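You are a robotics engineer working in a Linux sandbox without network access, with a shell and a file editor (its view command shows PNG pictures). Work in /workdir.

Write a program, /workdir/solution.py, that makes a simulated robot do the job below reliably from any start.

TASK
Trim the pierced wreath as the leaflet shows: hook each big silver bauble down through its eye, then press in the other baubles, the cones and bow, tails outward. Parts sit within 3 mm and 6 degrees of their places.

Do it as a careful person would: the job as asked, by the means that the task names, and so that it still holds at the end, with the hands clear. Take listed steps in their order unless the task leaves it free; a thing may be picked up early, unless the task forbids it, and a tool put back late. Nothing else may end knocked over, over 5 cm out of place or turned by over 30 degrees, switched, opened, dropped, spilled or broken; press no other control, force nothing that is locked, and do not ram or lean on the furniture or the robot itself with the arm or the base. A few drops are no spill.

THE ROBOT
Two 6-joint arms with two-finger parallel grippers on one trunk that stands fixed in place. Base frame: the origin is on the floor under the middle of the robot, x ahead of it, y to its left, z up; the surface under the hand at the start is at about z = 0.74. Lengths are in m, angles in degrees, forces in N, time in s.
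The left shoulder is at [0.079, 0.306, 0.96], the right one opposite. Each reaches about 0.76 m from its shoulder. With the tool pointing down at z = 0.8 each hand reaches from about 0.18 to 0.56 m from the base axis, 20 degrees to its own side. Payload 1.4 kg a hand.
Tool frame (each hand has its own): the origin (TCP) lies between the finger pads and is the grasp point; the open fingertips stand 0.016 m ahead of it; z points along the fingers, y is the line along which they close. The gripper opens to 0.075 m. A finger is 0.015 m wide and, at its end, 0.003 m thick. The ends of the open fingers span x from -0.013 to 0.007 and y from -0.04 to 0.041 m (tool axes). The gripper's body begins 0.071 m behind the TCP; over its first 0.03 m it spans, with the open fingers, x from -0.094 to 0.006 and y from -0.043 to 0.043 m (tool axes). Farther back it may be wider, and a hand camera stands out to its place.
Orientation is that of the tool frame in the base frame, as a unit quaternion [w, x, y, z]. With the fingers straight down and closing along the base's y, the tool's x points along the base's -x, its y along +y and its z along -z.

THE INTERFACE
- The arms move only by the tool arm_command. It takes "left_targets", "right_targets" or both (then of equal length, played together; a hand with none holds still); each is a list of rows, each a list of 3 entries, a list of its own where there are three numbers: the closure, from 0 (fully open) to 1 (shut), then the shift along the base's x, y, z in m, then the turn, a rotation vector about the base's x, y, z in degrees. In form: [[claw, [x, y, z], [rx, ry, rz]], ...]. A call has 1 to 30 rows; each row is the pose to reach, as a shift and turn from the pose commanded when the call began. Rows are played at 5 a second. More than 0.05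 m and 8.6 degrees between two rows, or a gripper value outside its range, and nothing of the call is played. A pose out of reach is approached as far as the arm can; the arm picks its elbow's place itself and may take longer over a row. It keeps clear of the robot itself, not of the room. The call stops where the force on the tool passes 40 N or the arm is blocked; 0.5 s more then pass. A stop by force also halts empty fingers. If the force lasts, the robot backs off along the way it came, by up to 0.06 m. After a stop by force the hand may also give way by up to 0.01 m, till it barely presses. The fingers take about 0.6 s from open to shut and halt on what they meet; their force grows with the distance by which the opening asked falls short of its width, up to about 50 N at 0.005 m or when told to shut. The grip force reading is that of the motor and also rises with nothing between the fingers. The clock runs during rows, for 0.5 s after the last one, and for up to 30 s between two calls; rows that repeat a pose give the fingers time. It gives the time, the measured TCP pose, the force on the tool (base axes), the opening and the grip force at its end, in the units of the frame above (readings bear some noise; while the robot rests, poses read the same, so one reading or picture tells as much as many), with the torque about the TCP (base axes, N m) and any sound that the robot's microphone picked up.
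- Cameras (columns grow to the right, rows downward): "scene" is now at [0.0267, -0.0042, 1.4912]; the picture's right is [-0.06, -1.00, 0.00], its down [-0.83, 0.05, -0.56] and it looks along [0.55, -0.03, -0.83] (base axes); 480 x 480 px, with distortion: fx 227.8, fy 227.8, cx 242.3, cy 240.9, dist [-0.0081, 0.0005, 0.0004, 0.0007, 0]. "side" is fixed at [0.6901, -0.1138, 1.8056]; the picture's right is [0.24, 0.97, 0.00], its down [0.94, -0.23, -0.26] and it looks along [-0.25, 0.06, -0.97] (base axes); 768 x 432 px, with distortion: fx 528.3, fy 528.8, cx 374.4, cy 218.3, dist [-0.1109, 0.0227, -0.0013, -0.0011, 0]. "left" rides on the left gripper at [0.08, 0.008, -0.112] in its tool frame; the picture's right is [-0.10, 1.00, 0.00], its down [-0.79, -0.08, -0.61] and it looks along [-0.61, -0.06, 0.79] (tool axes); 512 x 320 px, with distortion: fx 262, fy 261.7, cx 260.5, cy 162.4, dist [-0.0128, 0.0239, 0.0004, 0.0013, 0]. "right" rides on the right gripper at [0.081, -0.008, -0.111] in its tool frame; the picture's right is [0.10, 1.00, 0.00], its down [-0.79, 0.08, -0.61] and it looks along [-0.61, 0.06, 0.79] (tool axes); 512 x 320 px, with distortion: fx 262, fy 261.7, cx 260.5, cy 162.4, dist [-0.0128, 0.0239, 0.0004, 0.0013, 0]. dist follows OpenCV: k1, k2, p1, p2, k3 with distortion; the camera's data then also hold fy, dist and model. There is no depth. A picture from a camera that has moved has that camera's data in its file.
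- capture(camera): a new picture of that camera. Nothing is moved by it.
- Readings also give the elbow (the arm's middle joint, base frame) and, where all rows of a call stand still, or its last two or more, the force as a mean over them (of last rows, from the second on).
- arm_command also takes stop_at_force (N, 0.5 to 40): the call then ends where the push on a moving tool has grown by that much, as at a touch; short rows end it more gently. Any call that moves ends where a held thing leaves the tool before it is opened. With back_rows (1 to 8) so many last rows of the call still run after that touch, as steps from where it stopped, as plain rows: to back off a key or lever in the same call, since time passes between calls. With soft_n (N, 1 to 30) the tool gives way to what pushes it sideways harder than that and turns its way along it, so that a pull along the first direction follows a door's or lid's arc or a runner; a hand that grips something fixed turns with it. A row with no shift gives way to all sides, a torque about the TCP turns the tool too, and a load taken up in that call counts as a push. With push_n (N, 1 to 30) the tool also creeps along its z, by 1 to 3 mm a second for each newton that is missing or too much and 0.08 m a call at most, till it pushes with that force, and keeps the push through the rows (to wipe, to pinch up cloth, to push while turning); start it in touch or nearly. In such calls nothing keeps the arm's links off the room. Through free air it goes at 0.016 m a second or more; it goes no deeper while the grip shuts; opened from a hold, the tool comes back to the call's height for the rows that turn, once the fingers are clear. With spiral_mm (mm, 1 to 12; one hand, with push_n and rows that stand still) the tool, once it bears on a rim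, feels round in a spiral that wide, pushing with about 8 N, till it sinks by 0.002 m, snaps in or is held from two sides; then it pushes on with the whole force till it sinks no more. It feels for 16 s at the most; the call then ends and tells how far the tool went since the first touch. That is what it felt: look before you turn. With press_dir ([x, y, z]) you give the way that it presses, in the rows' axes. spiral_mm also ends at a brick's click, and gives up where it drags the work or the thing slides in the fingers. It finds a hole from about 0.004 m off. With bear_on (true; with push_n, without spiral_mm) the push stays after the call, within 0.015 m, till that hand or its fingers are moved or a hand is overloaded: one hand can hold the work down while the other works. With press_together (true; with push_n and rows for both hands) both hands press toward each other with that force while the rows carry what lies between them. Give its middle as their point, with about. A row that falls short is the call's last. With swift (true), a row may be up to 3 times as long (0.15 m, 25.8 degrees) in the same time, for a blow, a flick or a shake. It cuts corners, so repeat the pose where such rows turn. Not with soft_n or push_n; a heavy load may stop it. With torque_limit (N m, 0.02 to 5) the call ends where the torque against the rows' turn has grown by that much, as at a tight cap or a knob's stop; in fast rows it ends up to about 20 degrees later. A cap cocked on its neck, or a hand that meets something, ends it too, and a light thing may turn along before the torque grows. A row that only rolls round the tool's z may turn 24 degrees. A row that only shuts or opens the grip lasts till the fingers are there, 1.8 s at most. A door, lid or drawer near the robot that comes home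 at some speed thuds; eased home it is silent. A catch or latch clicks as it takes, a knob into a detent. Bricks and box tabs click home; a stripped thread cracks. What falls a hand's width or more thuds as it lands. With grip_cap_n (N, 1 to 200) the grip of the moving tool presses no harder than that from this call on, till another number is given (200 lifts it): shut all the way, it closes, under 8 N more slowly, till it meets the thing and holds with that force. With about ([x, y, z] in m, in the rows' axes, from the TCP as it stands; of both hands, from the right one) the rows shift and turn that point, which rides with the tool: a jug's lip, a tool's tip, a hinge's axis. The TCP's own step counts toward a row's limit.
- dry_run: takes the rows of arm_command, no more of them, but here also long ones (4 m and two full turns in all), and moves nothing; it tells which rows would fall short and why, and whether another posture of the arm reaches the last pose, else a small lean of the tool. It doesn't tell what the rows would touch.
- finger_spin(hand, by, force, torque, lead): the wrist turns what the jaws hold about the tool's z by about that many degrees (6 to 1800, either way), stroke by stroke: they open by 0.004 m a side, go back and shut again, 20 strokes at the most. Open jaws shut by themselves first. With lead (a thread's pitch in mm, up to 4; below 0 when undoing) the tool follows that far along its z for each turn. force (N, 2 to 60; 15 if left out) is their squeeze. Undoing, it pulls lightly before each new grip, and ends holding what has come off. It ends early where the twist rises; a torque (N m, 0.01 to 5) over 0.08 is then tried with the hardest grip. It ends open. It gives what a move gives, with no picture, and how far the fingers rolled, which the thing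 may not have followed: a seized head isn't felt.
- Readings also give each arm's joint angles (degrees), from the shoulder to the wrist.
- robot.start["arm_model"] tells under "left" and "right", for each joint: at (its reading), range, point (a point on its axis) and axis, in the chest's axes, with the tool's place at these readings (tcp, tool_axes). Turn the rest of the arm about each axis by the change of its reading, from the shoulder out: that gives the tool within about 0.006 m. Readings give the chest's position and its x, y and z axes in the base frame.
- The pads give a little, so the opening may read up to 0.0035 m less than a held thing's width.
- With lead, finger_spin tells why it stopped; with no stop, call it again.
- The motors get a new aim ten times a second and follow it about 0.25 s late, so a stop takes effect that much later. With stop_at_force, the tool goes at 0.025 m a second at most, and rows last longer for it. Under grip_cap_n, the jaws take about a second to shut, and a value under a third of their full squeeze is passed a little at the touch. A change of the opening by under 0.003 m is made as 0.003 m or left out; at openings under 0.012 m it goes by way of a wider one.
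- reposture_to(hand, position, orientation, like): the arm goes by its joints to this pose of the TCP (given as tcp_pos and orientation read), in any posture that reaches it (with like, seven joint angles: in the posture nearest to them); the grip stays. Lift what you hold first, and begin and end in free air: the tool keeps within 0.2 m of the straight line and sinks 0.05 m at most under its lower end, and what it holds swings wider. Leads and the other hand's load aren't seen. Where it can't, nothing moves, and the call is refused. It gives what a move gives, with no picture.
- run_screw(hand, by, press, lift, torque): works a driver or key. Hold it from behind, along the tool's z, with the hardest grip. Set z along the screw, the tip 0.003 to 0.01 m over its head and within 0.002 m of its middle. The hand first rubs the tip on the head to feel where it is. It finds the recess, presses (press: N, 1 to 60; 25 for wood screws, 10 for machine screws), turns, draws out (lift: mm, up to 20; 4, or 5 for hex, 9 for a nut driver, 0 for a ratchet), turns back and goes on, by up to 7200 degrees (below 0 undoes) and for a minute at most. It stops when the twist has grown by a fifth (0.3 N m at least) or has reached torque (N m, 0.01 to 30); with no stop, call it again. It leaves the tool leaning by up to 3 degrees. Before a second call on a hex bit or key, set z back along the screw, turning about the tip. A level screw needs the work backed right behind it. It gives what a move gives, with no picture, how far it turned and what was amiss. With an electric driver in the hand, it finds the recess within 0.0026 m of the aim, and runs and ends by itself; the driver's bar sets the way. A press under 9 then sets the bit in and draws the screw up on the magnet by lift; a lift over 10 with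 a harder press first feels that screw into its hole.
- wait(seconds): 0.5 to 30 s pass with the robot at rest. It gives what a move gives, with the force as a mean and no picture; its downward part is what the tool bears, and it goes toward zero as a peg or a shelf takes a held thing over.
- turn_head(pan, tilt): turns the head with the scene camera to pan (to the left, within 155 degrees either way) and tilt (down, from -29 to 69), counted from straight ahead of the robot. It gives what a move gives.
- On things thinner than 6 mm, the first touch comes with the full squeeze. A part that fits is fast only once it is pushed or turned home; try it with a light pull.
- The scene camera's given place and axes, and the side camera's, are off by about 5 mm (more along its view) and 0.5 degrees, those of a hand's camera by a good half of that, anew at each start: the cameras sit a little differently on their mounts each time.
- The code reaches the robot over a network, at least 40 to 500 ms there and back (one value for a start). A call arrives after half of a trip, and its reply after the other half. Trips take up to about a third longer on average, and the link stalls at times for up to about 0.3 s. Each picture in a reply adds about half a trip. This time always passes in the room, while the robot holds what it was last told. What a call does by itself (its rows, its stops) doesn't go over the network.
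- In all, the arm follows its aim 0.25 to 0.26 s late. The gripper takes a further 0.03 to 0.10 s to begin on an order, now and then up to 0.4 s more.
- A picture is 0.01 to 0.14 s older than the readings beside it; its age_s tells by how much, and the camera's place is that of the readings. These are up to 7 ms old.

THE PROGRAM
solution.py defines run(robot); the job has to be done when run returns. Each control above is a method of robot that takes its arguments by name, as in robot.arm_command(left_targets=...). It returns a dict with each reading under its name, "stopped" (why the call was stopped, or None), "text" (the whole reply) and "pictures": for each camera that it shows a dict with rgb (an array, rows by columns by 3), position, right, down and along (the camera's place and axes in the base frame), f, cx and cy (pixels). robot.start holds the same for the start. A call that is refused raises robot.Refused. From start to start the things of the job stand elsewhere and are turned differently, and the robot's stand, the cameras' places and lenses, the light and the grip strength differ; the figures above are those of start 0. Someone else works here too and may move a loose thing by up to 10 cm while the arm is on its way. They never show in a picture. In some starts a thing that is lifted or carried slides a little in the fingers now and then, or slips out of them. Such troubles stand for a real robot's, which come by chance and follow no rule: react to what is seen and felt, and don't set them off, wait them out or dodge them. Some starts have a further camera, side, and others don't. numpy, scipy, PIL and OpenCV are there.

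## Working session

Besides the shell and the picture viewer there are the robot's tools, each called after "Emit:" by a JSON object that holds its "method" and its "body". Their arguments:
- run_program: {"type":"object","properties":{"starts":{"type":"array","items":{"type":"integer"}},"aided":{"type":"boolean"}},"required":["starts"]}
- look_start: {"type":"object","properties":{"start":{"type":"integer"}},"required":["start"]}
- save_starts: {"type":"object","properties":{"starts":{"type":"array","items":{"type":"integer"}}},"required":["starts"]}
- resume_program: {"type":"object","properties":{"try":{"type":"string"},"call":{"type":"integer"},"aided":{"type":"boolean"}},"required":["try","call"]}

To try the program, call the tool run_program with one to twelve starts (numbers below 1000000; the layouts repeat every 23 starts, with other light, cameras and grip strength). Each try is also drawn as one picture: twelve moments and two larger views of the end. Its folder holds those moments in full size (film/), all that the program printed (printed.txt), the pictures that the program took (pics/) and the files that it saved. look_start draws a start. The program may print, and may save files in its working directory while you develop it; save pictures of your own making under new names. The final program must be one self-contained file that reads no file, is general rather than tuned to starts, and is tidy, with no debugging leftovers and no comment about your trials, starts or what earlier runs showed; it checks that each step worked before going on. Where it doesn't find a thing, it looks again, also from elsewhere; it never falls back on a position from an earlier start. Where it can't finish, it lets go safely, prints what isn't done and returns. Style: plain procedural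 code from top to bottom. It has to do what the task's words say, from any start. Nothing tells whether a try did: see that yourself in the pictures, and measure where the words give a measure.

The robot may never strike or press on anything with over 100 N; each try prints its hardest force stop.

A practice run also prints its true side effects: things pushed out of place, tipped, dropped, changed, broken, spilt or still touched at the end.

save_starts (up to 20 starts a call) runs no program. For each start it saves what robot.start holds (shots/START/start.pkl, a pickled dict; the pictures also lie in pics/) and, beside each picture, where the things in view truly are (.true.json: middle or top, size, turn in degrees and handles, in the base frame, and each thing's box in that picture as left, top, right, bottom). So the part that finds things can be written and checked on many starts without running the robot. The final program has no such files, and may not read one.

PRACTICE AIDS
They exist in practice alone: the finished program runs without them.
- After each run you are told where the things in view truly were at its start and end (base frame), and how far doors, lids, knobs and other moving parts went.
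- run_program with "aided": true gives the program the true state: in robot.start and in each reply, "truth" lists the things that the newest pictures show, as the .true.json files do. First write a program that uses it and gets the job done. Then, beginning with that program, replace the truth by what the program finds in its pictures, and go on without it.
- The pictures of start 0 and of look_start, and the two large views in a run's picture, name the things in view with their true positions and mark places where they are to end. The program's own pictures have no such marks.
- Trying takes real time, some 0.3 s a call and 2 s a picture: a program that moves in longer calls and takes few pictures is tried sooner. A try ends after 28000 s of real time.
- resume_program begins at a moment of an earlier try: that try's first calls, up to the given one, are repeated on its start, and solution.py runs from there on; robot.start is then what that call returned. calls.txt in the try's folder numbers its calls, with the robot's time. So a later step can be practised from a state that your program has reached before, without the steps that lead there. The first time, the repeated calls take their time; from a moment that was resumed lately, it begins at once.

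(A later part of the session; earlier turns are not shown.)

```bash
cd /workdir && cat src/h_plan.py
```

```text
# ---------------------------------------------------------------- planning grips

TIP, TIP_HALF = 16 * MM, 7.2 * MM
PLAY, RELEASE = 4.5 * MM, 2 * MM
APPROACH, STANDOFF = 0.045, 0.06
# How high each part's origin lies over the wreath's top when it is home, and how it lies on the table.
SEATS = {"silver": [0, 0, 22.2], "hook": [9, 0, 15.3], "red": [0, 0, 20.3], "gold": [0, 0, 20.3], "cone": [0, 0, 15.5],
         "bow": [8, 0, 10]}
LYING = {"silver": [], "hook": [turn(0, 90 * DEG), turn(0, -90 * DEG)], "red": [turn(1, 58 * DEG)],
         "gold": [turn(1, 58 * DEG)], "cone": [turn(1, 90 * DEG)], "bow": [turn(1, 26 * DEG)]}
ROUND = ("red", "gold", "cone")
# A hook holds whichever way it is turned; the way that the leaflet shows is preferred by so much.
HOOK_HEADING, HOOK_PREFERENCE = 120 * DEG, 1.0
WORK_LIMITS = LIMITS + np.array([[2, 2, 7, 3, 3, 3], [-2, -2, -2, -3, -3, -3]]) * DEG
# Heights over its seat at which a part may be let go, to be pressed home afterwards, and what that costs.
LIFTS = {"hook": [(9 * MM, 2.5)], "cone": [(9 * MM, 1)]}
# Where the fingertips press on each part, and how far apart, in mm.
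POKES = {"hook": ([-1, 0, 6.15], 0), "cone": ([0, 0, 22.5], 9), "red": ([0, 0, 18.7], 16), "gold": ([0, 0, 19.3], 16),
         "bow": ([-8, 0, 7], 0)}


def seat(kind, angle, spin):
    """The pose of a part that is home in the place at an angle of the wreath, turned by spin."""
    return world.wreath @ pose(polar(HOLE_CIRCLE, angle * DEG)) @ turn(2, spin) @ pose(np.array(SEATS[kind]) * MM)


def goals(place):
    """The poses in which a part may end in its place, first the one that the leaflet shows."""
    kind, angle = PLACES[place]
    if kind == "silver":
        return seat(kind, angle, heading(polar(1, PLACES[place + 3][1] * DEG) - polar(1, angle * DEG)))[None]
    return seat(kind, angle, angle * DEG)[None] if kind == "bow" else seat(kind, angle, HOOK_HEADING + np.arange(24) * 15 * DEG)


def nearest_goal(part, place):
    """The pose at home that is nearest to a part's."""
    if len(goals(place)) == 1:
        return goals(place)[0]
    R = world.wreath[:3, :3].T @ part.pose[:3, :3]
    return seat(part.kind, PLACES[place][1], np.arctan2(R[1, 0] - R[0, 1], R[0, 0] + R[1, 1]))


def pinches(frames, width, depth, up=None, cost=0.0):
    """Grips that close along the y axes of frames, with the fingertips reaching by depth past their origins."""
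    count = len(frames)
    G = frames @ turn(1, any_angles(count)) @ turn(2, np.pi * random.integers(2, size=count))
    rise = np.tile(-UP, (count, 1)) if up is None else np.array(up) @ G[:, :3, :3]
    rise = rise * -np.sign(rise[:, 2:])
    along = -TIP_HALF * np.clip(rise[:, 0] / 0.42, -1, 1)
    height = random.uniform(*depth, count) * MM - along * rise[:, 0] - TIP_HALF * np.abs(rise[:, 0])
    height -= (width / 2 + PLAY + 3 * MM) * np.abs(rise[:, 1])
    G = G @ pose(-(np.c_[along, np.zeros(count), np.full(count, TIP)] + rise * height[:, None]))
    return G, np.full(count, width), np.full(count, cost)


def at(count, centre, spins, other=None):
    """Upright frames at a point of a part, or between two, in mm, turned by angles from a range in degrees."""
    centres = random.uniform(centre, centre if other is None else other, (count, 3))
    return pose(centres * MM) @ turn(2, random.uniform(*spins, count) * DEG)


def sample_grips(shape):
    """Many tool poses in a part's frame at which it can be pinched, their widths and costs."""
    any_way, along, across, flat, count = (-180, 180), (0, 0), (90, 90), [0, 1, 0], 10000
    if shape.radius:
        sets = [pinches(pose(np.zeros(3), Rotation.random(5 * count, random).as_matrix()), 2 * shape.radius, (6, 11))]
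    elif shape.kind == "cone":
        sets = [pinches(at(4 * count, [0, 0, 0], any_way), 0.0265, (6, 10)),
                pinches(at(count, [0, 0, -25], any_way), 0.0042, (3, 4), cost=0.5)]
    elif shape.kind == "hook":
        sets = [pinches(at(count, [0, 0, -14.5], across, [0, 0, -12]), 0.0194, (3.6, 3.6), flat),
                pinches(at(count, [-1, 0, 1], along, [2, 0, 1]), 0.0079, (1.5, 4))]
    else:
        sets = [pinches(at(count, [-8, 0, 0], across), 0.0195, (2, 4), UP)]
    return (np.concatenate(column) for column in zip(*sets))


def useful_grips(part, ends):
    """Grips at which the fingers meet only what they are to hold, many of which suit where the part is or belongs.
    The bow may first be pinched askew; it then squares itself to the fingers."""
    poses, widths, costs = sample_grips(part.shape)
    askew = random.uniform(-15, 15, len(poses)) * (part.kind == "bow") * random.integers(2, size=len(poses))
    firsts = poses @ pose(TIP * UP) @ turn(0, askew * DEG) @ pose(-TIP * UP + np.abs(askew[:, None]) * UP * -0.07 * MM)
    chosen = [random.permutation(len(poses))[:2000]]
    for rest, G in ((part.pose, firsts), (ends[0], poses), (ends[len(ends) // 2], poses)):
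        chosen.append(random.permutation(reachable(part, rest[None], G)[2])[:400])
    g = np.unique(np.concatenate(chosen))
    for G, gap, room in ((poses, 0, -1.5 * MM), (firsts, 2 * PLAY, 0)):
        hand = placed(G[g], hand_spheres(widths[g] + gap))
        distance = distance_to_spheres(hand[..., :3].reshape(-1, 3), part.shape.spheres).reshape(len(g), -1)
        g = g[(distance - hand[..., 3]).min(1) > room]
    return Record(poses=poses[g], firsts=firsts[g], widths=widths[g], costs=costs[g] + np.abs(askew[g]) / 12,
                  rough=(part.kind == "hook") & (np.abs(poses[g, 1, 1]) < 0.9))


def support(points):
    """The height of the board or the table under each point, and how far the point is within that top's edge."""
    corners = np.array(list(itertools.product((-1, 1), (-1, 1), (0,))))
    things = [carry(world.boxes[name][0], corners * world.boxes[name][1]) for name in BOARDS]
    things += [part.pose[:3, 3] for part in world.parts if not part.holder]
    things.append(carry(world.wreath, polar(0.16, np.arange(12) * 30 * DEG)))
    hull = cv2.convexHull(np.vstack(things)[:, :2].astype(np.float32))
    heights = np.full(len(points), TABLE)
    within = np.array([cv2.pointPolygonTest(hull, (float(x), float(y)), True) for x, y in points[:, :2]])
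    for name in BOARDS:
        local = carry(inverse(world.boxes[name][0]), points)[:, :2]
        inside = (BOARDS[name][1] - np.abs(local)).min(1)
        hollow = norm(local[:, None] - DIMPLES).min(1) - BORES["silver"] if name == "left" else 1
        heights[inside > 0], within[inside > 0] = BOARD_TOP, np.minimum(inside, hollow)[inside > 0]
    return heights, within


def stations(part):
    """Poses in which a part can be set down to be taken anew: in a free place of the wreath, or lying."""
    kind, shape = part.kind, part.shape
    taken = np.array([other.pose[:3, 3] for other in world.parts if other is not part]).reshape(-1, 3)
    spins = np.arange(24) * 15 * DEG
    poses = [seat(kind, angle, spins + random.uniform()) for host, angle in PLACES if host == kind == "silver"
             and (norm(taken - carry(world.wreath, polar(HOLE_CIRCLE, angle * DEG)[None])) > 0.03).all()]
    if kind == "silver" and not part.holder:
        poses.append(pose(part.pose[:3, 3]) @ turn(2, spins))
    lyings = LYING[kind]
    if kind in ("red", "gold") and part.pose[2, 2] < 0:
        lyings = lyings + [turn(1, np.arccos(part.pose[2, 2]) - 45 * DEG)]
    for lying in lyings:
        count = 4000
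        T = turn(2, any_angles(count)) @ lying @ turn(2, any_angles(count) * (kind in ROUND))
        T[:, :2, 3] = world.wreath[:2, 3] + random.uniform([-0.25, -0.48], [0.2, 0.4], (count, 2))
        heights, within = support(T[:, :3, 3])
        ends = support(carry(T, shape.marks[:1])[:, 0])
        T[:, 2, 3] = heights - (carry(lying, shape.spheres[:, :3])[:, 2] - shape.spheres[:, 3]).min()
        T = T[(within > 0.004 + shape.core * (heights > TABLE)) & (ends[0] == heights) & (ends[1] > 0)]
        T = T[room_of(placed(shifted(T, 0.015 * UP), shape.spheres), part, 0.02) > 0.0145]
        far = np.max([norm((T[:, :3, 3] - arm.shoulder)[:, :2]) for arm in world.arms.values()], 0)
        poses.append(T[np.argsort(far * random.uniform(1, 1.8, len(T)))[:200 // len(lyings)]])
    return np.concatenate(poses + [np.zeros((0, 4, 4))])


def room_of(spheres, part, far):
    """How far each set of spheres keeps from everything but the table and the given part, up to about far."""
    distance = distance_to_room(spheres[..., :3].reshape(-1, 3), part_spheres(part), far + spheres[..., 3].max(initial=0))
    return (distance.reshape(spheres.shape[:-1]) - spheres[..., 3]).min(-1)


def strain(q):
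    """The cost of working at the joint angles q: endless at the joints' limits."""
    room = joint_room(q, WORK_LIMITS)
    return np.where(room > 0, np.maximum(1 - room / (12 * DEG), 0) ** 2, np.inf)


def link_room(arm, q, part):
    """How much room an arm has above its hand at the joint angles q, up to 2 cm."""
    links = link_spheres(arm, np.nan_to_num(q))
    return np.minimum(room_of(links, part, 0.02), (links[..., 2] - links[..., 3]).min(-1) - TABLE)


def hand_room(hand, part, fingers, low):
    """How much room sets of the hand's spheres have; fingertips that reach low down may touch what the part lies on."""
    tips, body = hand[:, fingers] + np.multiply.outer(low, [0, 0, 0.006, 0])[:, None], hand[:, ~fingers] + [0, 0, 0, 0.004]
    return np.min([np.minimum((spheres[..., 2] - spheres[..., 3]).min(1) - TABLE, room_of(spheres, part, 0.006))
                   for spheres in (tips, body)], 0)


def lies_low(part, rests):
    return (part.kind == "hook") & (np.abs(rests[..., 2, 1]) > 0.9)


def crowding(arm, part, rests, grips, widths, play):
    """The further cost of grips for what the hand comes near, there and on its way in and out."""
    T, room, effort = rests @ grips, np.full(len(grips), 0.006), np.zeros(len(grips))
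    for out, up in ((0, 0), (0.008, 0), (APPROACH, 0), (0.018, 0), (0.03, 0), (0, 0.02), (0, 0.045)):
        live = np.flatnonzero((room > 0.5 * MM) & np.isfinite(effort))
        if not len(live):
            break
        poses = shifted(T[live], up * way_up(T[live]) + out * way_out(T[live]))
        q = joints_for(arm, poses)
        effort[live] = np.maximum(effort[live], strain(q))
        if out in (0, APPROACH):
            room[live] = np.minimum(room[live], link_room(arm, q, part) - 0.008)
        hand = placed(poses, hand_spheres(widths[live] + 2 * play[live] * (not up)))
        room[live] = np.minimum(room[live], hand_room(hand, part, hand_spheres(0)[:, 2] > -0.04, lies_low(part, rests[live])))
        if out:
            own = placed(inverse(rests[live]), hand)
            distance = distance_to_spheres(own[..., :3].reshape(-1, 3), part.shape.spheres).reshape(len(live), -1)
            room[live] *= (distance - own[..., 3]).min(1) > -0.5 * MM
    return np.where(room > 0.5 * MM, 2 * (1 - room / 0.006) ** 2 + effort, np.inf)


HAND_CORNERS = np.vstack([BODY_POINTS[[0, 4, 25, 29, -2, -1]], np.array([[-96, 20, -51, 3], [-96, -20, -51, 3],
                                                                         [-30, 0, -10, 0]]) * MM])


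def reachable(part, rests, grips):
    """The arms, rests and grips that go together by a quick check, and the cost of each such set."""
    corners = placed(grips, HAND_CORNERS)
    heights = np.einsum("ri,gci->rgc", rests[:, 2, :3], corners[..., :3]) + rests[:, 2, 3, None, None] - corners[..., 3]
    steep = rests[:, 2, :3] @ grips[:, :3, 2].T < -np.where(lies_low(part, rests), 0.8, 0.4)[:, None]
    r, g = np.nonzero((heights.min(2) > TABLE) & steep)
    tools, slant_cost = rests[r] @ grips[g], np.where(lies_low(part, rests[r]), 6, 0.6)
    costs = np.array([strain(backward(arm, tools) - arm.errors[:6]) for arm in world.arms.values()])
    some = np.flatnonzero(np.isfinite(costs).any(0))
    room = hand_room(placed(tools[some], HAND_CORNERS), part, HAND_CORNERS[:, 2] > -0.04, lies_low(part, rests[r[some]]))
    costs[:, some[room < 0.5 * MM]] = np.inf
    a, e = np.nonzero(np.isfinite(costs))
    return a, r[e], g[e], costs[a, e] + 1 + slant_cost[e] * (1 + tools[e, 2, 2]) + random.uniform(0, 0.05, len(e))


def meetings(arm):
    """Tool poses low over the middle of the table, many over the ring, at which an arm can offer a part to the other."""
    T = pose(random.uniform([0.26, -0.2, 0.83], [0.52, 0.2, 0.96], (40000, 3))) @ downward(40000, 85 * DEG)
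    T[::2, :2, 3] = random.normal(world.wreath[:2, 3], 0.035, (20000, 2))
    return T[strain(backward(arm, T)) < 0.5]


def distance_to_fingers(points, gap):
    """How far points in the tool frame are from the fingers at an opening."""
    x, y, z = np.moveaxis(points, -1, 0)
    y, front, thickness = np.abs(y) - gap / 2, np.interp(z, FINGER_Z, FINGER_FRONT), np.interp(z, FINGER_Z, FINGER_THICKNESS)
    outside = [np.maximum(0.7 * (front - x), x - FINGER_BACK), np.maximum(-y, y - thickness), z - TIP]
    return norm(np.maximum(np.stack(outside, -1), 0))


def room_between(relative, given, taken):
    """How much room two hands leave each other on a part. The taking one is at the poses relative to the giving one,
    and the two hold the part by the given and taken widths."""
    bodies = placed(relative, BODY_POINTS)
    distance = distance_to_spheres(bodies[..., :3].reshape(-1, 3), BODY_POINTS).reshape(len(bodies), -1)
    rooms = [(distance - bodies[..., 3]).min(1) - 0.015]
    for gaps in ((given, taken), (given, taken + 2 * PLAY), (given + 2 * RELEASE, taken)):
        for T, (own, other) in ((relative, gaps), (inverse(relative), gaps[::-1])):
            hand = placed(T, hand_spheres(other))
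            rooms.append((distance_to_fingers(hand[..., :3], own[:, None]) - 1.5 * hand[..., 3]).min(1))
    return np.min(rooms, 0)


# A part's way is sought in a graph. Its nodes are each arm's grips and then the poses in which the part may rest:
# first where it is, then where it may end. On an edge it is taken, put down or passed from hand to hand.
EDGE = np.dtype([("tail", int), ("head", int), ("cost", float), ("lift", float), ("checked", bool)])


def add_edges(graph, tails, heads, costs, lift=0.0):
    edges = np.zeros(len(costs), EDGE)
    edges["tail"], edges["head"], edges["cost"], edges["lift"] = tails, heads, costs, lift
    graph.edges = np.concatenate([graph.edges, edges])


def add_rests(graph, which, taking, putting, lift=0.0, toll=0.0):
    """Add the edges on which the part is taken from some of its rests, or put there."""
    grips = graph.grips.poses if putting else graph.grips.firsts
    for some in np.array_split(which, len(which) // 25 + 1):
        a, r, g, costs = reachable(graph.part, shifted(graph.rests[some], lift * UP), grips)
        hands, rests = a * graph.size + g, 2 * graph.size + some[r]
        if taking:
            add_edges(graph, rests, hands, costs + graph.grips.costs[g])
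        if putting:
            tolls = toll + 3 * graph.grips.rough[g] + HOOK_PREFERENCE * (graph.part.kind == "hook") * (rests != graph.goals[0])
            add_edges(graph, hands, rests, costs + tolls * np.isin(rests, graph.goals), lift)


def add_passes(graph):
    """Add edges on which the part is passed on, from grips that are easy to come by to grips that lead on well."""
    edges, size, graph.meetings = graph.edges, graph.size, [meetings(arm)[:300] for arm in world.arms.values()]
    hands, outer = np.minimum(edges["tail"], edges["head"]), is_outer(graph)
    for group in itertools.product((hands < size, hands >= size), (edges["tail"] == hands, edges["head"] == hands)):
        check_edges(graph, random.permutation(np.flatnonzero(outer & group[0] & group[1] & ~edges["checked"]))[:250])
    behind, ahead = (cost[:2 * size].reshape(2, size) for cost in costs_to_ends(graph, edges[edges["checked"] | ~outer]))
    for a in (0, 1):
        orders = [np.argsort(cost)[:np.isfinite(cost).sum()] for cost in (behind[a], ahead[1 - a])]
        given, taken = (np.r_[order[:50], random.permutation(order[50:])[:40]] for order in orders)
        cosines = np.einsum("aik,bik->kab", graph.grips.poses[given, :3, :3], graph.grips.poses[taken, :3, :3])
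        i, j = np.nonzero((np.abs(cosines[1]) < 0.6) & (np.abs(cosines[2]) < 0.55))
        add_edges(graph, a * size + given[i], (1 - a) * size + taken[j], 1.2 + 3 * graph.grips.rough[taken[j]] + cosines[2, i, j] ** 2)


def is_outer(graph):
    """Which edges take the part from where it is or put it where it may end."""
    rests = np.maximum(graph.edges["tail"], graph.edges["head"]) - 2 * graph.size
    return (rests >= 0) & (rests <= len(graph.goals))


def check_edges(graph, which):
    """Add to the costs of edges for what the hands come near."""
    edges, grips, size = graph.edges[which], graph.grips, graph.size
    hands, rests = np.minimum(edges["tail"], edges["head"]), np.maximum(edges["tail"], edges["head"]) - 2 * size
    taking, g = edges["head"] == hands, hands % size
    for a, arm in enumerate(world.arms.values()):
        if (own := (rests >= 0) & (hands // size == a)).any():
            poses = np.where(taking[own, None, None], grips.firsts[g[own]], grips.poses[g[own]])
            edges["cost"][own] += crowding(arm, graph.part, shifted(graph.rests[rests[own]], edges["lift"][own, None] * UP),
                                           poses, grips.widths[g[own]], np.where(taking[own], PLAY, RELEASE))
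        if (own := (rests < 0) & (edges["tail"] // size == a)).any():
            given, taken = edges["tail"][own] % size, edges["head"][own] % size
            relative = inverse(grips.poses[given]) @ grips.poses[taken]
            room = room_between(relative, grips.widths[given], grips.widths[taken])
            reached = (strain(backward(other_arm(arm), graph.meetings[a] @ relative[:, None])) < 0.5).mean(1)
            costs = 3 * np.maximum(1 - room / 0.008, 0) ** 2 + np.maximum(1 - reached / 0.06, 0)
            edges["cost"][own] += np.where((room > 3 * MM) & (reached > 0.015), costs, np.inf)
    edges["checked"] = True
    graph.edges[which] = edges


def costs_to_ends(graph, edges):
    """The cost of the cheapest way from the start to each node, and from each node to a goal, in eight steps at most."""
    behind, ahead = np.full((2, 2 * graph.size + len(graph.rests)), np.inf)
    behind[graph.start], ahead[graph.goals] = 0, 0
    tails, heads, costs = (np.ascontiguousarray(edges[key]) for key in ("tail", "head", "cost"))
    for _ in range(8):
        np.minimum.at(behind, heads, behind[tails] + costs)
        np.minimum.at(ahead, tails, ahead[heads] + costs)
    return behind, ahead


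def cheapest(graph):
    """The edges of the cheapest way through the graph. Only those of the most promising ways are checked for room."""
    edges = graph.edges
    for _ in range(100):
        behind, ahead = costs_to_ends(graph, edges)
        through = behind[edges["tail"]] + edges["cost"] + ahead[edges["head"]]
        best = through < ahead[graph.start] + 1e-6
        if edges["checked"][best].all():
            return edges[best][np.unique(behind[edges["tail"][best]], return_index=True)[1]]
        urgency = np.where(edges["checked"], np.inf, through - 0.7 * is_outer(graph) - 100 * best)
        batch = np.argsort(urgency)[:120]
        check_edges(graph, batch[np.isfinite(urgency[batch])])
    return edges[:0]


def plan(part, ends):
    """The cheapest way to bring a part to one of the poses ends: the grip in which it is carried first,
    and the rest or the other hand's grip to which that leads. None if there is no way."""
    arms, grips = list(world.arms.values()), useful_grips(part, ends)
    rests, size = np.concatenate([part.pose[None], ends, stations(part)]), len(grips.poses)
    graph = Record(part=part, grips=grips, rests=rests, size=size, start=2 * size, edges=np.zeros(0, EDGE),
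                   goals=2 * size + 1 + np.arange(len(ends)))
    if part.holder:
        grips.poses[0] = grips.firsts[0] = inverse(part.in_hand)
        grips.widths[0], grips.rough[0] = part.width, part.kind == "hook" and part.width > 0.01
        graph.start = size * (part.holder is arms[1])
    else:
        add_rests(graph, np.array([0]), True, False)
    for lift, toll in [(0, 0), *LIFTS.get(part.kind, ())]:
        add_rests(graph, 1 + np.arange(len(ends)), False, True, lift, toll)
    way = cheapest(graph)
    for enough, by_stations in ((3.6, False), (5.4, True)):
        if not len(way) or way["cost"].sum() > enough - bool(part.holder):
            if by_stations:
                add_rests(graph, np.arange(1 + len(ends), len(rests)), True, True)
            add_passes(graph)
            way = cheapest(graph)
    print("  plan cost %.2f" % way["cost"].sum(), "edges", len(graph.edges), "legs", [(("LR"[e["head"] // size], round(grips.widths[e["head"] % size] * 1e3)) if e["head"] < 2 * size else ("put", round(e["lift"] * 1e3))) + ((round(np.arccos(-(rests[max(e["head"], e["tail"]) - 2 * size] @ grips.poses[min(e["head"], e["tail"]) % size])[2, 2]) / DEG),) if max(e["head"], e["tail"]) >= 2 * size else ("pass",)) + (round(float(e["cost"]), 1),) for e in way])  #D
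    if not len(way):
        print("  no plan", "at start", np.isfinite(graph.edges["cost"][graph.edges["tail"] == graph.start]).sum(), "at goal", np.isfinite(graph.edges["cost"][np.isin(graph.edges["head"], graph.goals)]).sum())  #D
        return None

    def grip_at(node):
        return Record(arm=arms[node // size], grip=grips.firsts[node % size], squared=grips.poses[node % size],
                      width=grips.widths[node % size])

    edge = way[0 if part.holder else 1]
    leg = grip_at(edge["tail"])
    leg.taker = grip_at(edge["head"]) if edge["head"] < 2 * size else None
    leg.rest, leg.lift, leg.home = rests[max(edge["head"] - 2 * size, 0)], edge["lift"], edge["head"] in graph.goals
    return leg


def plan_meeting(part, taker):
    """Joint angles at which a held part can be taken over by the other hand; best where it would fall into the ring."""
    giver, T = part.holder, meetings(part.holder)
    arms = [giver, giver, taker.arm, taker.arm]
    tools = [tool @ pose(-out * UP) for tool in (T, T @ part.in_hand @ taker.grip) for out in (0, STANDOFF)]
    q = np.array([joints_for(arm, tool) for arm, tool in zip(arms, tools)])
    offset = (T @ part.in_hand)[:, :3, 3] - world.wreath[:3, 3]
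    costs = strain(q).sum(0) + 6 * offset[:, 2] + 8 * np.minimum(norm(offset[:, :2]), 0.08) + 2 * norm(offset[:, :2])
    costs += 0.1 * np.nan_to_num(joint_distance(giver.q, q[0]))
    some = np.argsort(costs)[:min(np.isfinite(costs).sum(), 800)]
    bodies = [arm_spheres(arm, angles[some], 0.04) for arm, angles in zip(arms, q)]
    spheres = np.concatenate(bodies, 1)
    apart = np.min([(norm(one[:, :, None, :3] - other[:, None, :len(LINK_POINTS), :3]) - one[:, :, None, 3]
                     - other[:, None, :len(LINK_POINTS), 3]).min((1, 2)) for one, other in (bodies[::2], bodies[2::-2])], 0)
    room = np.min([room_of(spheres, part, 0.03), (spheres[..., 2] - spheres[..., 3]).min(1) - TABLE, apart - 0.015], 0)
    if room.max(initial=0) < 0.018:
        raise Trouble(f"there is no room to pass the {part.kind} part on")
    return q[0, some[np.argmin(costs[some] + 300 * np.maximum(0.03 - room, 0))]]


def plan_poke(part, rest):
    """The best way to press on the top of a part with the fingertips, down to a rest."""
    top, gap = POKES[part.kind]
    pokes, widths, _ = pinches(at(3000, top, (-180, 180)), gap * MM, (0, 0), UP)
    arms, (a, _, g, costs) = list(world.arms.values()), reachable(part, rest[None], pokes)
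    costs += 3 * (1 + pokes[g, 2, 2])
    for i, arm in enumerate(arms):
        own = a == i
        costs[own] += crowding(arm, part, rest[None][0 * g[own]], pokes[g[own]], widths[g[own]], 0 * g[own])
    if not np.isfinite(costs).any():
        raise Trouble(f"there is no room to press on the {part.kind} part")
    return Record(arm=arms[a[costs.argmin()]], grip=pokes[g[costs.argmin()]], width=gap * MM)


def ease(part, shifts):
    """How easy a part is to grip once it is shifted: near an arm, with room for the hand and safely on the table."""
    rests = shifted(part.pose, shifts)
    centres, grips, least = rests[:, :3, 3], useful_grips(part, rests), np.full(len(rests), 4.0)
    for some in np.array_split(np.arange(len(rests)), 6):
        a, r, g, costs = reachable(part, rests[some], grips.firsts)
        tried = random.uniform(size=len(r)) * np.bincount(r)[r] < 25
        for i, arm in enumerate(world.arms.values()):
            if (own := tried & (a == i)).any():
                further = crowding(arm, part, rests[some[r[own]]], grips.firsts[g[own]], grips.widths[g[own]], PLAY + 0 * g[own])
                np.minimum.at(least, some[r[own]], costs[own] + further)
    far = np.min([norm((centres - arm.shoulder)[:, :2]) for arm in world.arms.values()], 0)
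    room = sum(np.minimum(room_of(placed(pose(centres), np.array([[0, 0, height, 0]])), part, enough), enough)
               for height, enough in ((0.005, 0.05), (0.11, 0.11)))
    return room - 0.04 * least - 2 * np.maximum(far - 0.48, 0) + np.minimum(support(centres)[1], 0) * 0.3


def first_touches(part, T, tips, ways):
    """How far fingertips go along ways from the tool poses T till they meet a part, and how squarely they meet it."""
    own = placed(part.pose, part.shape.spheres)
    offsets = (own[:, :3] - carry(T, tips[:, :3])[:, :, None]).reshape(len(T), len(tips) * len(own), 3)
    radii, along = (tips[:, 3:] + own[:, 3] + MM).ravel(), (offsets * ways[:, None]).sum(-1)
    chord = np.sqrt(np.maximum(radii ** 2 - (offsets ** 2).sum(-1) + along ** 2, 0))
    meets = np.where(chord > 0, along - chord, 1)
    return meets.min(1), ((chord / radii) * (meets < meets.min(1, keepdims=True) + 2 * MM)).max(1)


def plan_stroke(part):
    """A stroke of the fingertips that pushes or draws a lying part to where it is easier to grip, or None."""
    own, count = placed(part.pose, part.shape.spheres), 60000
    centre = carry(part.pose, np.array([[0, 0, -3 * MM * (part.kind == "hook")]]))[0]
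    shifts = polar(np.array([[0.02], [0.035], [0.055], [0.08]]), np.arange(36) * 10 * DEG).reshape(-1, 3)
    passing = shifted(part.pose, np.linspace(0, shifts, 9))
    room = room_of(placed(passing.reshape(-1, 4, 4), part.shape.spheres), part, 0.01).reshape(9, -1)
    eases = ease(part, np.vstack([np.zeros(3), shifts]))
    gains = (eases[1:] - eases[0]) * (room.min(0) > np.minimum(room[0], 0.003) - MM)
    if gains.max() < 0.004:
        return None
    s = random.choice(np.flatnonzero(gains > 0.15 * gains.max()), count)
    ways, gap = unit(shifts[s]), 0.013 * (part.kind in ("red", "gold"))
    T = downward(count, 68 * DEG)
    tips = hand_spheres(gap)[hand_spheres(0)[:, 2] > -0.025]
    ground, top = (own[:, 2] - own[:, 3]).min(), (own[:, 2] + own[:, 3]).max()
    heights = ground + (top - ground) * random.uniform(0.1, 0.7, count) * (part.kind != "hook")
    facing = np.abs((T[:, :3, 1] * ways).sum(1))
    lowest = carry(T, tips[tips[:, 2] == TIP, :3])
    aside = random.uniform(-9, 9, count) * random.integers(2, size=count) * MM
    T[:, :3, 3] = np.c_[centre[:2] - lowest[..., :2].mean(1), heights - lowest[..., 2].min(1)] + np.cross(ways, UP) * aside[:, None]
    merits = 3 * gains[s] / gains.max() + 3 * (1 - facing if gap else facing) - 12 * norm(shifts[s]) - 150 * np.abs(aside)
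    best = (-np.inf, None)
    for arm in world.arms.values():
        k = np.flatnonzero(np.isfinite(strain(joints_for(arm, shifted(T, -0.012 * ways)))))
        k = k[hand_room(placed(T[k], HAND_CORNERS), part, HAND_CORNERS[:, 2] > -0.04, k < 0) > 0][:5000]
        reach, square = np.concatenate([first_touches(part, T[some], tips, ways[some]) for some in np.array_split(k, 10)], 1)
        starts = shifted(T[k], ways[k] * (reach[:, None] - 3 * MM))
        free = (square > 0.45) & (room_of(placed(shifted(starts, 0.006 * UP * (part.kind == "hook")), tips), part, 0.006) > MM)
        some = np.flatnonzero(free)[np.argsort(random.uniform(0, 2, free.sum()) - merits[k[free]])[:500]]
        costs, grips = np.zeros(len(some)), inverse(part.pose) @ starts[some]
        for share in (0, 0.33, 0.67, 1):
            rests = shifted(part.pose, shifts[s[k[some]]] * share)
            costs = np.maximum(costs, crowding(arm, part, rests, grips, np.full(len(some), gap), 0 * some))
        print("  strokes", arm.name, len(k), free.sum(), np.isfinite(costs).sum())  #D
        for i, merit, grip in zip(k[some], merits[k[some]] + 2 * square[some] - costs, grips):
            if merit > best[0]:
                best = merit, Record(arm=arm, grip=grip, width=gap, shift=shifts[s[i]])
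    if best[1]:  #D
        print("  stroke", best[1].arm.name, "merit %.2f tilt %.0f" % (best[0], np.arccos(-(part.pose @ best[1].grip)[2, 2]) / DEG), best[1].shift * 1e3)  #D
    return best[1]
```

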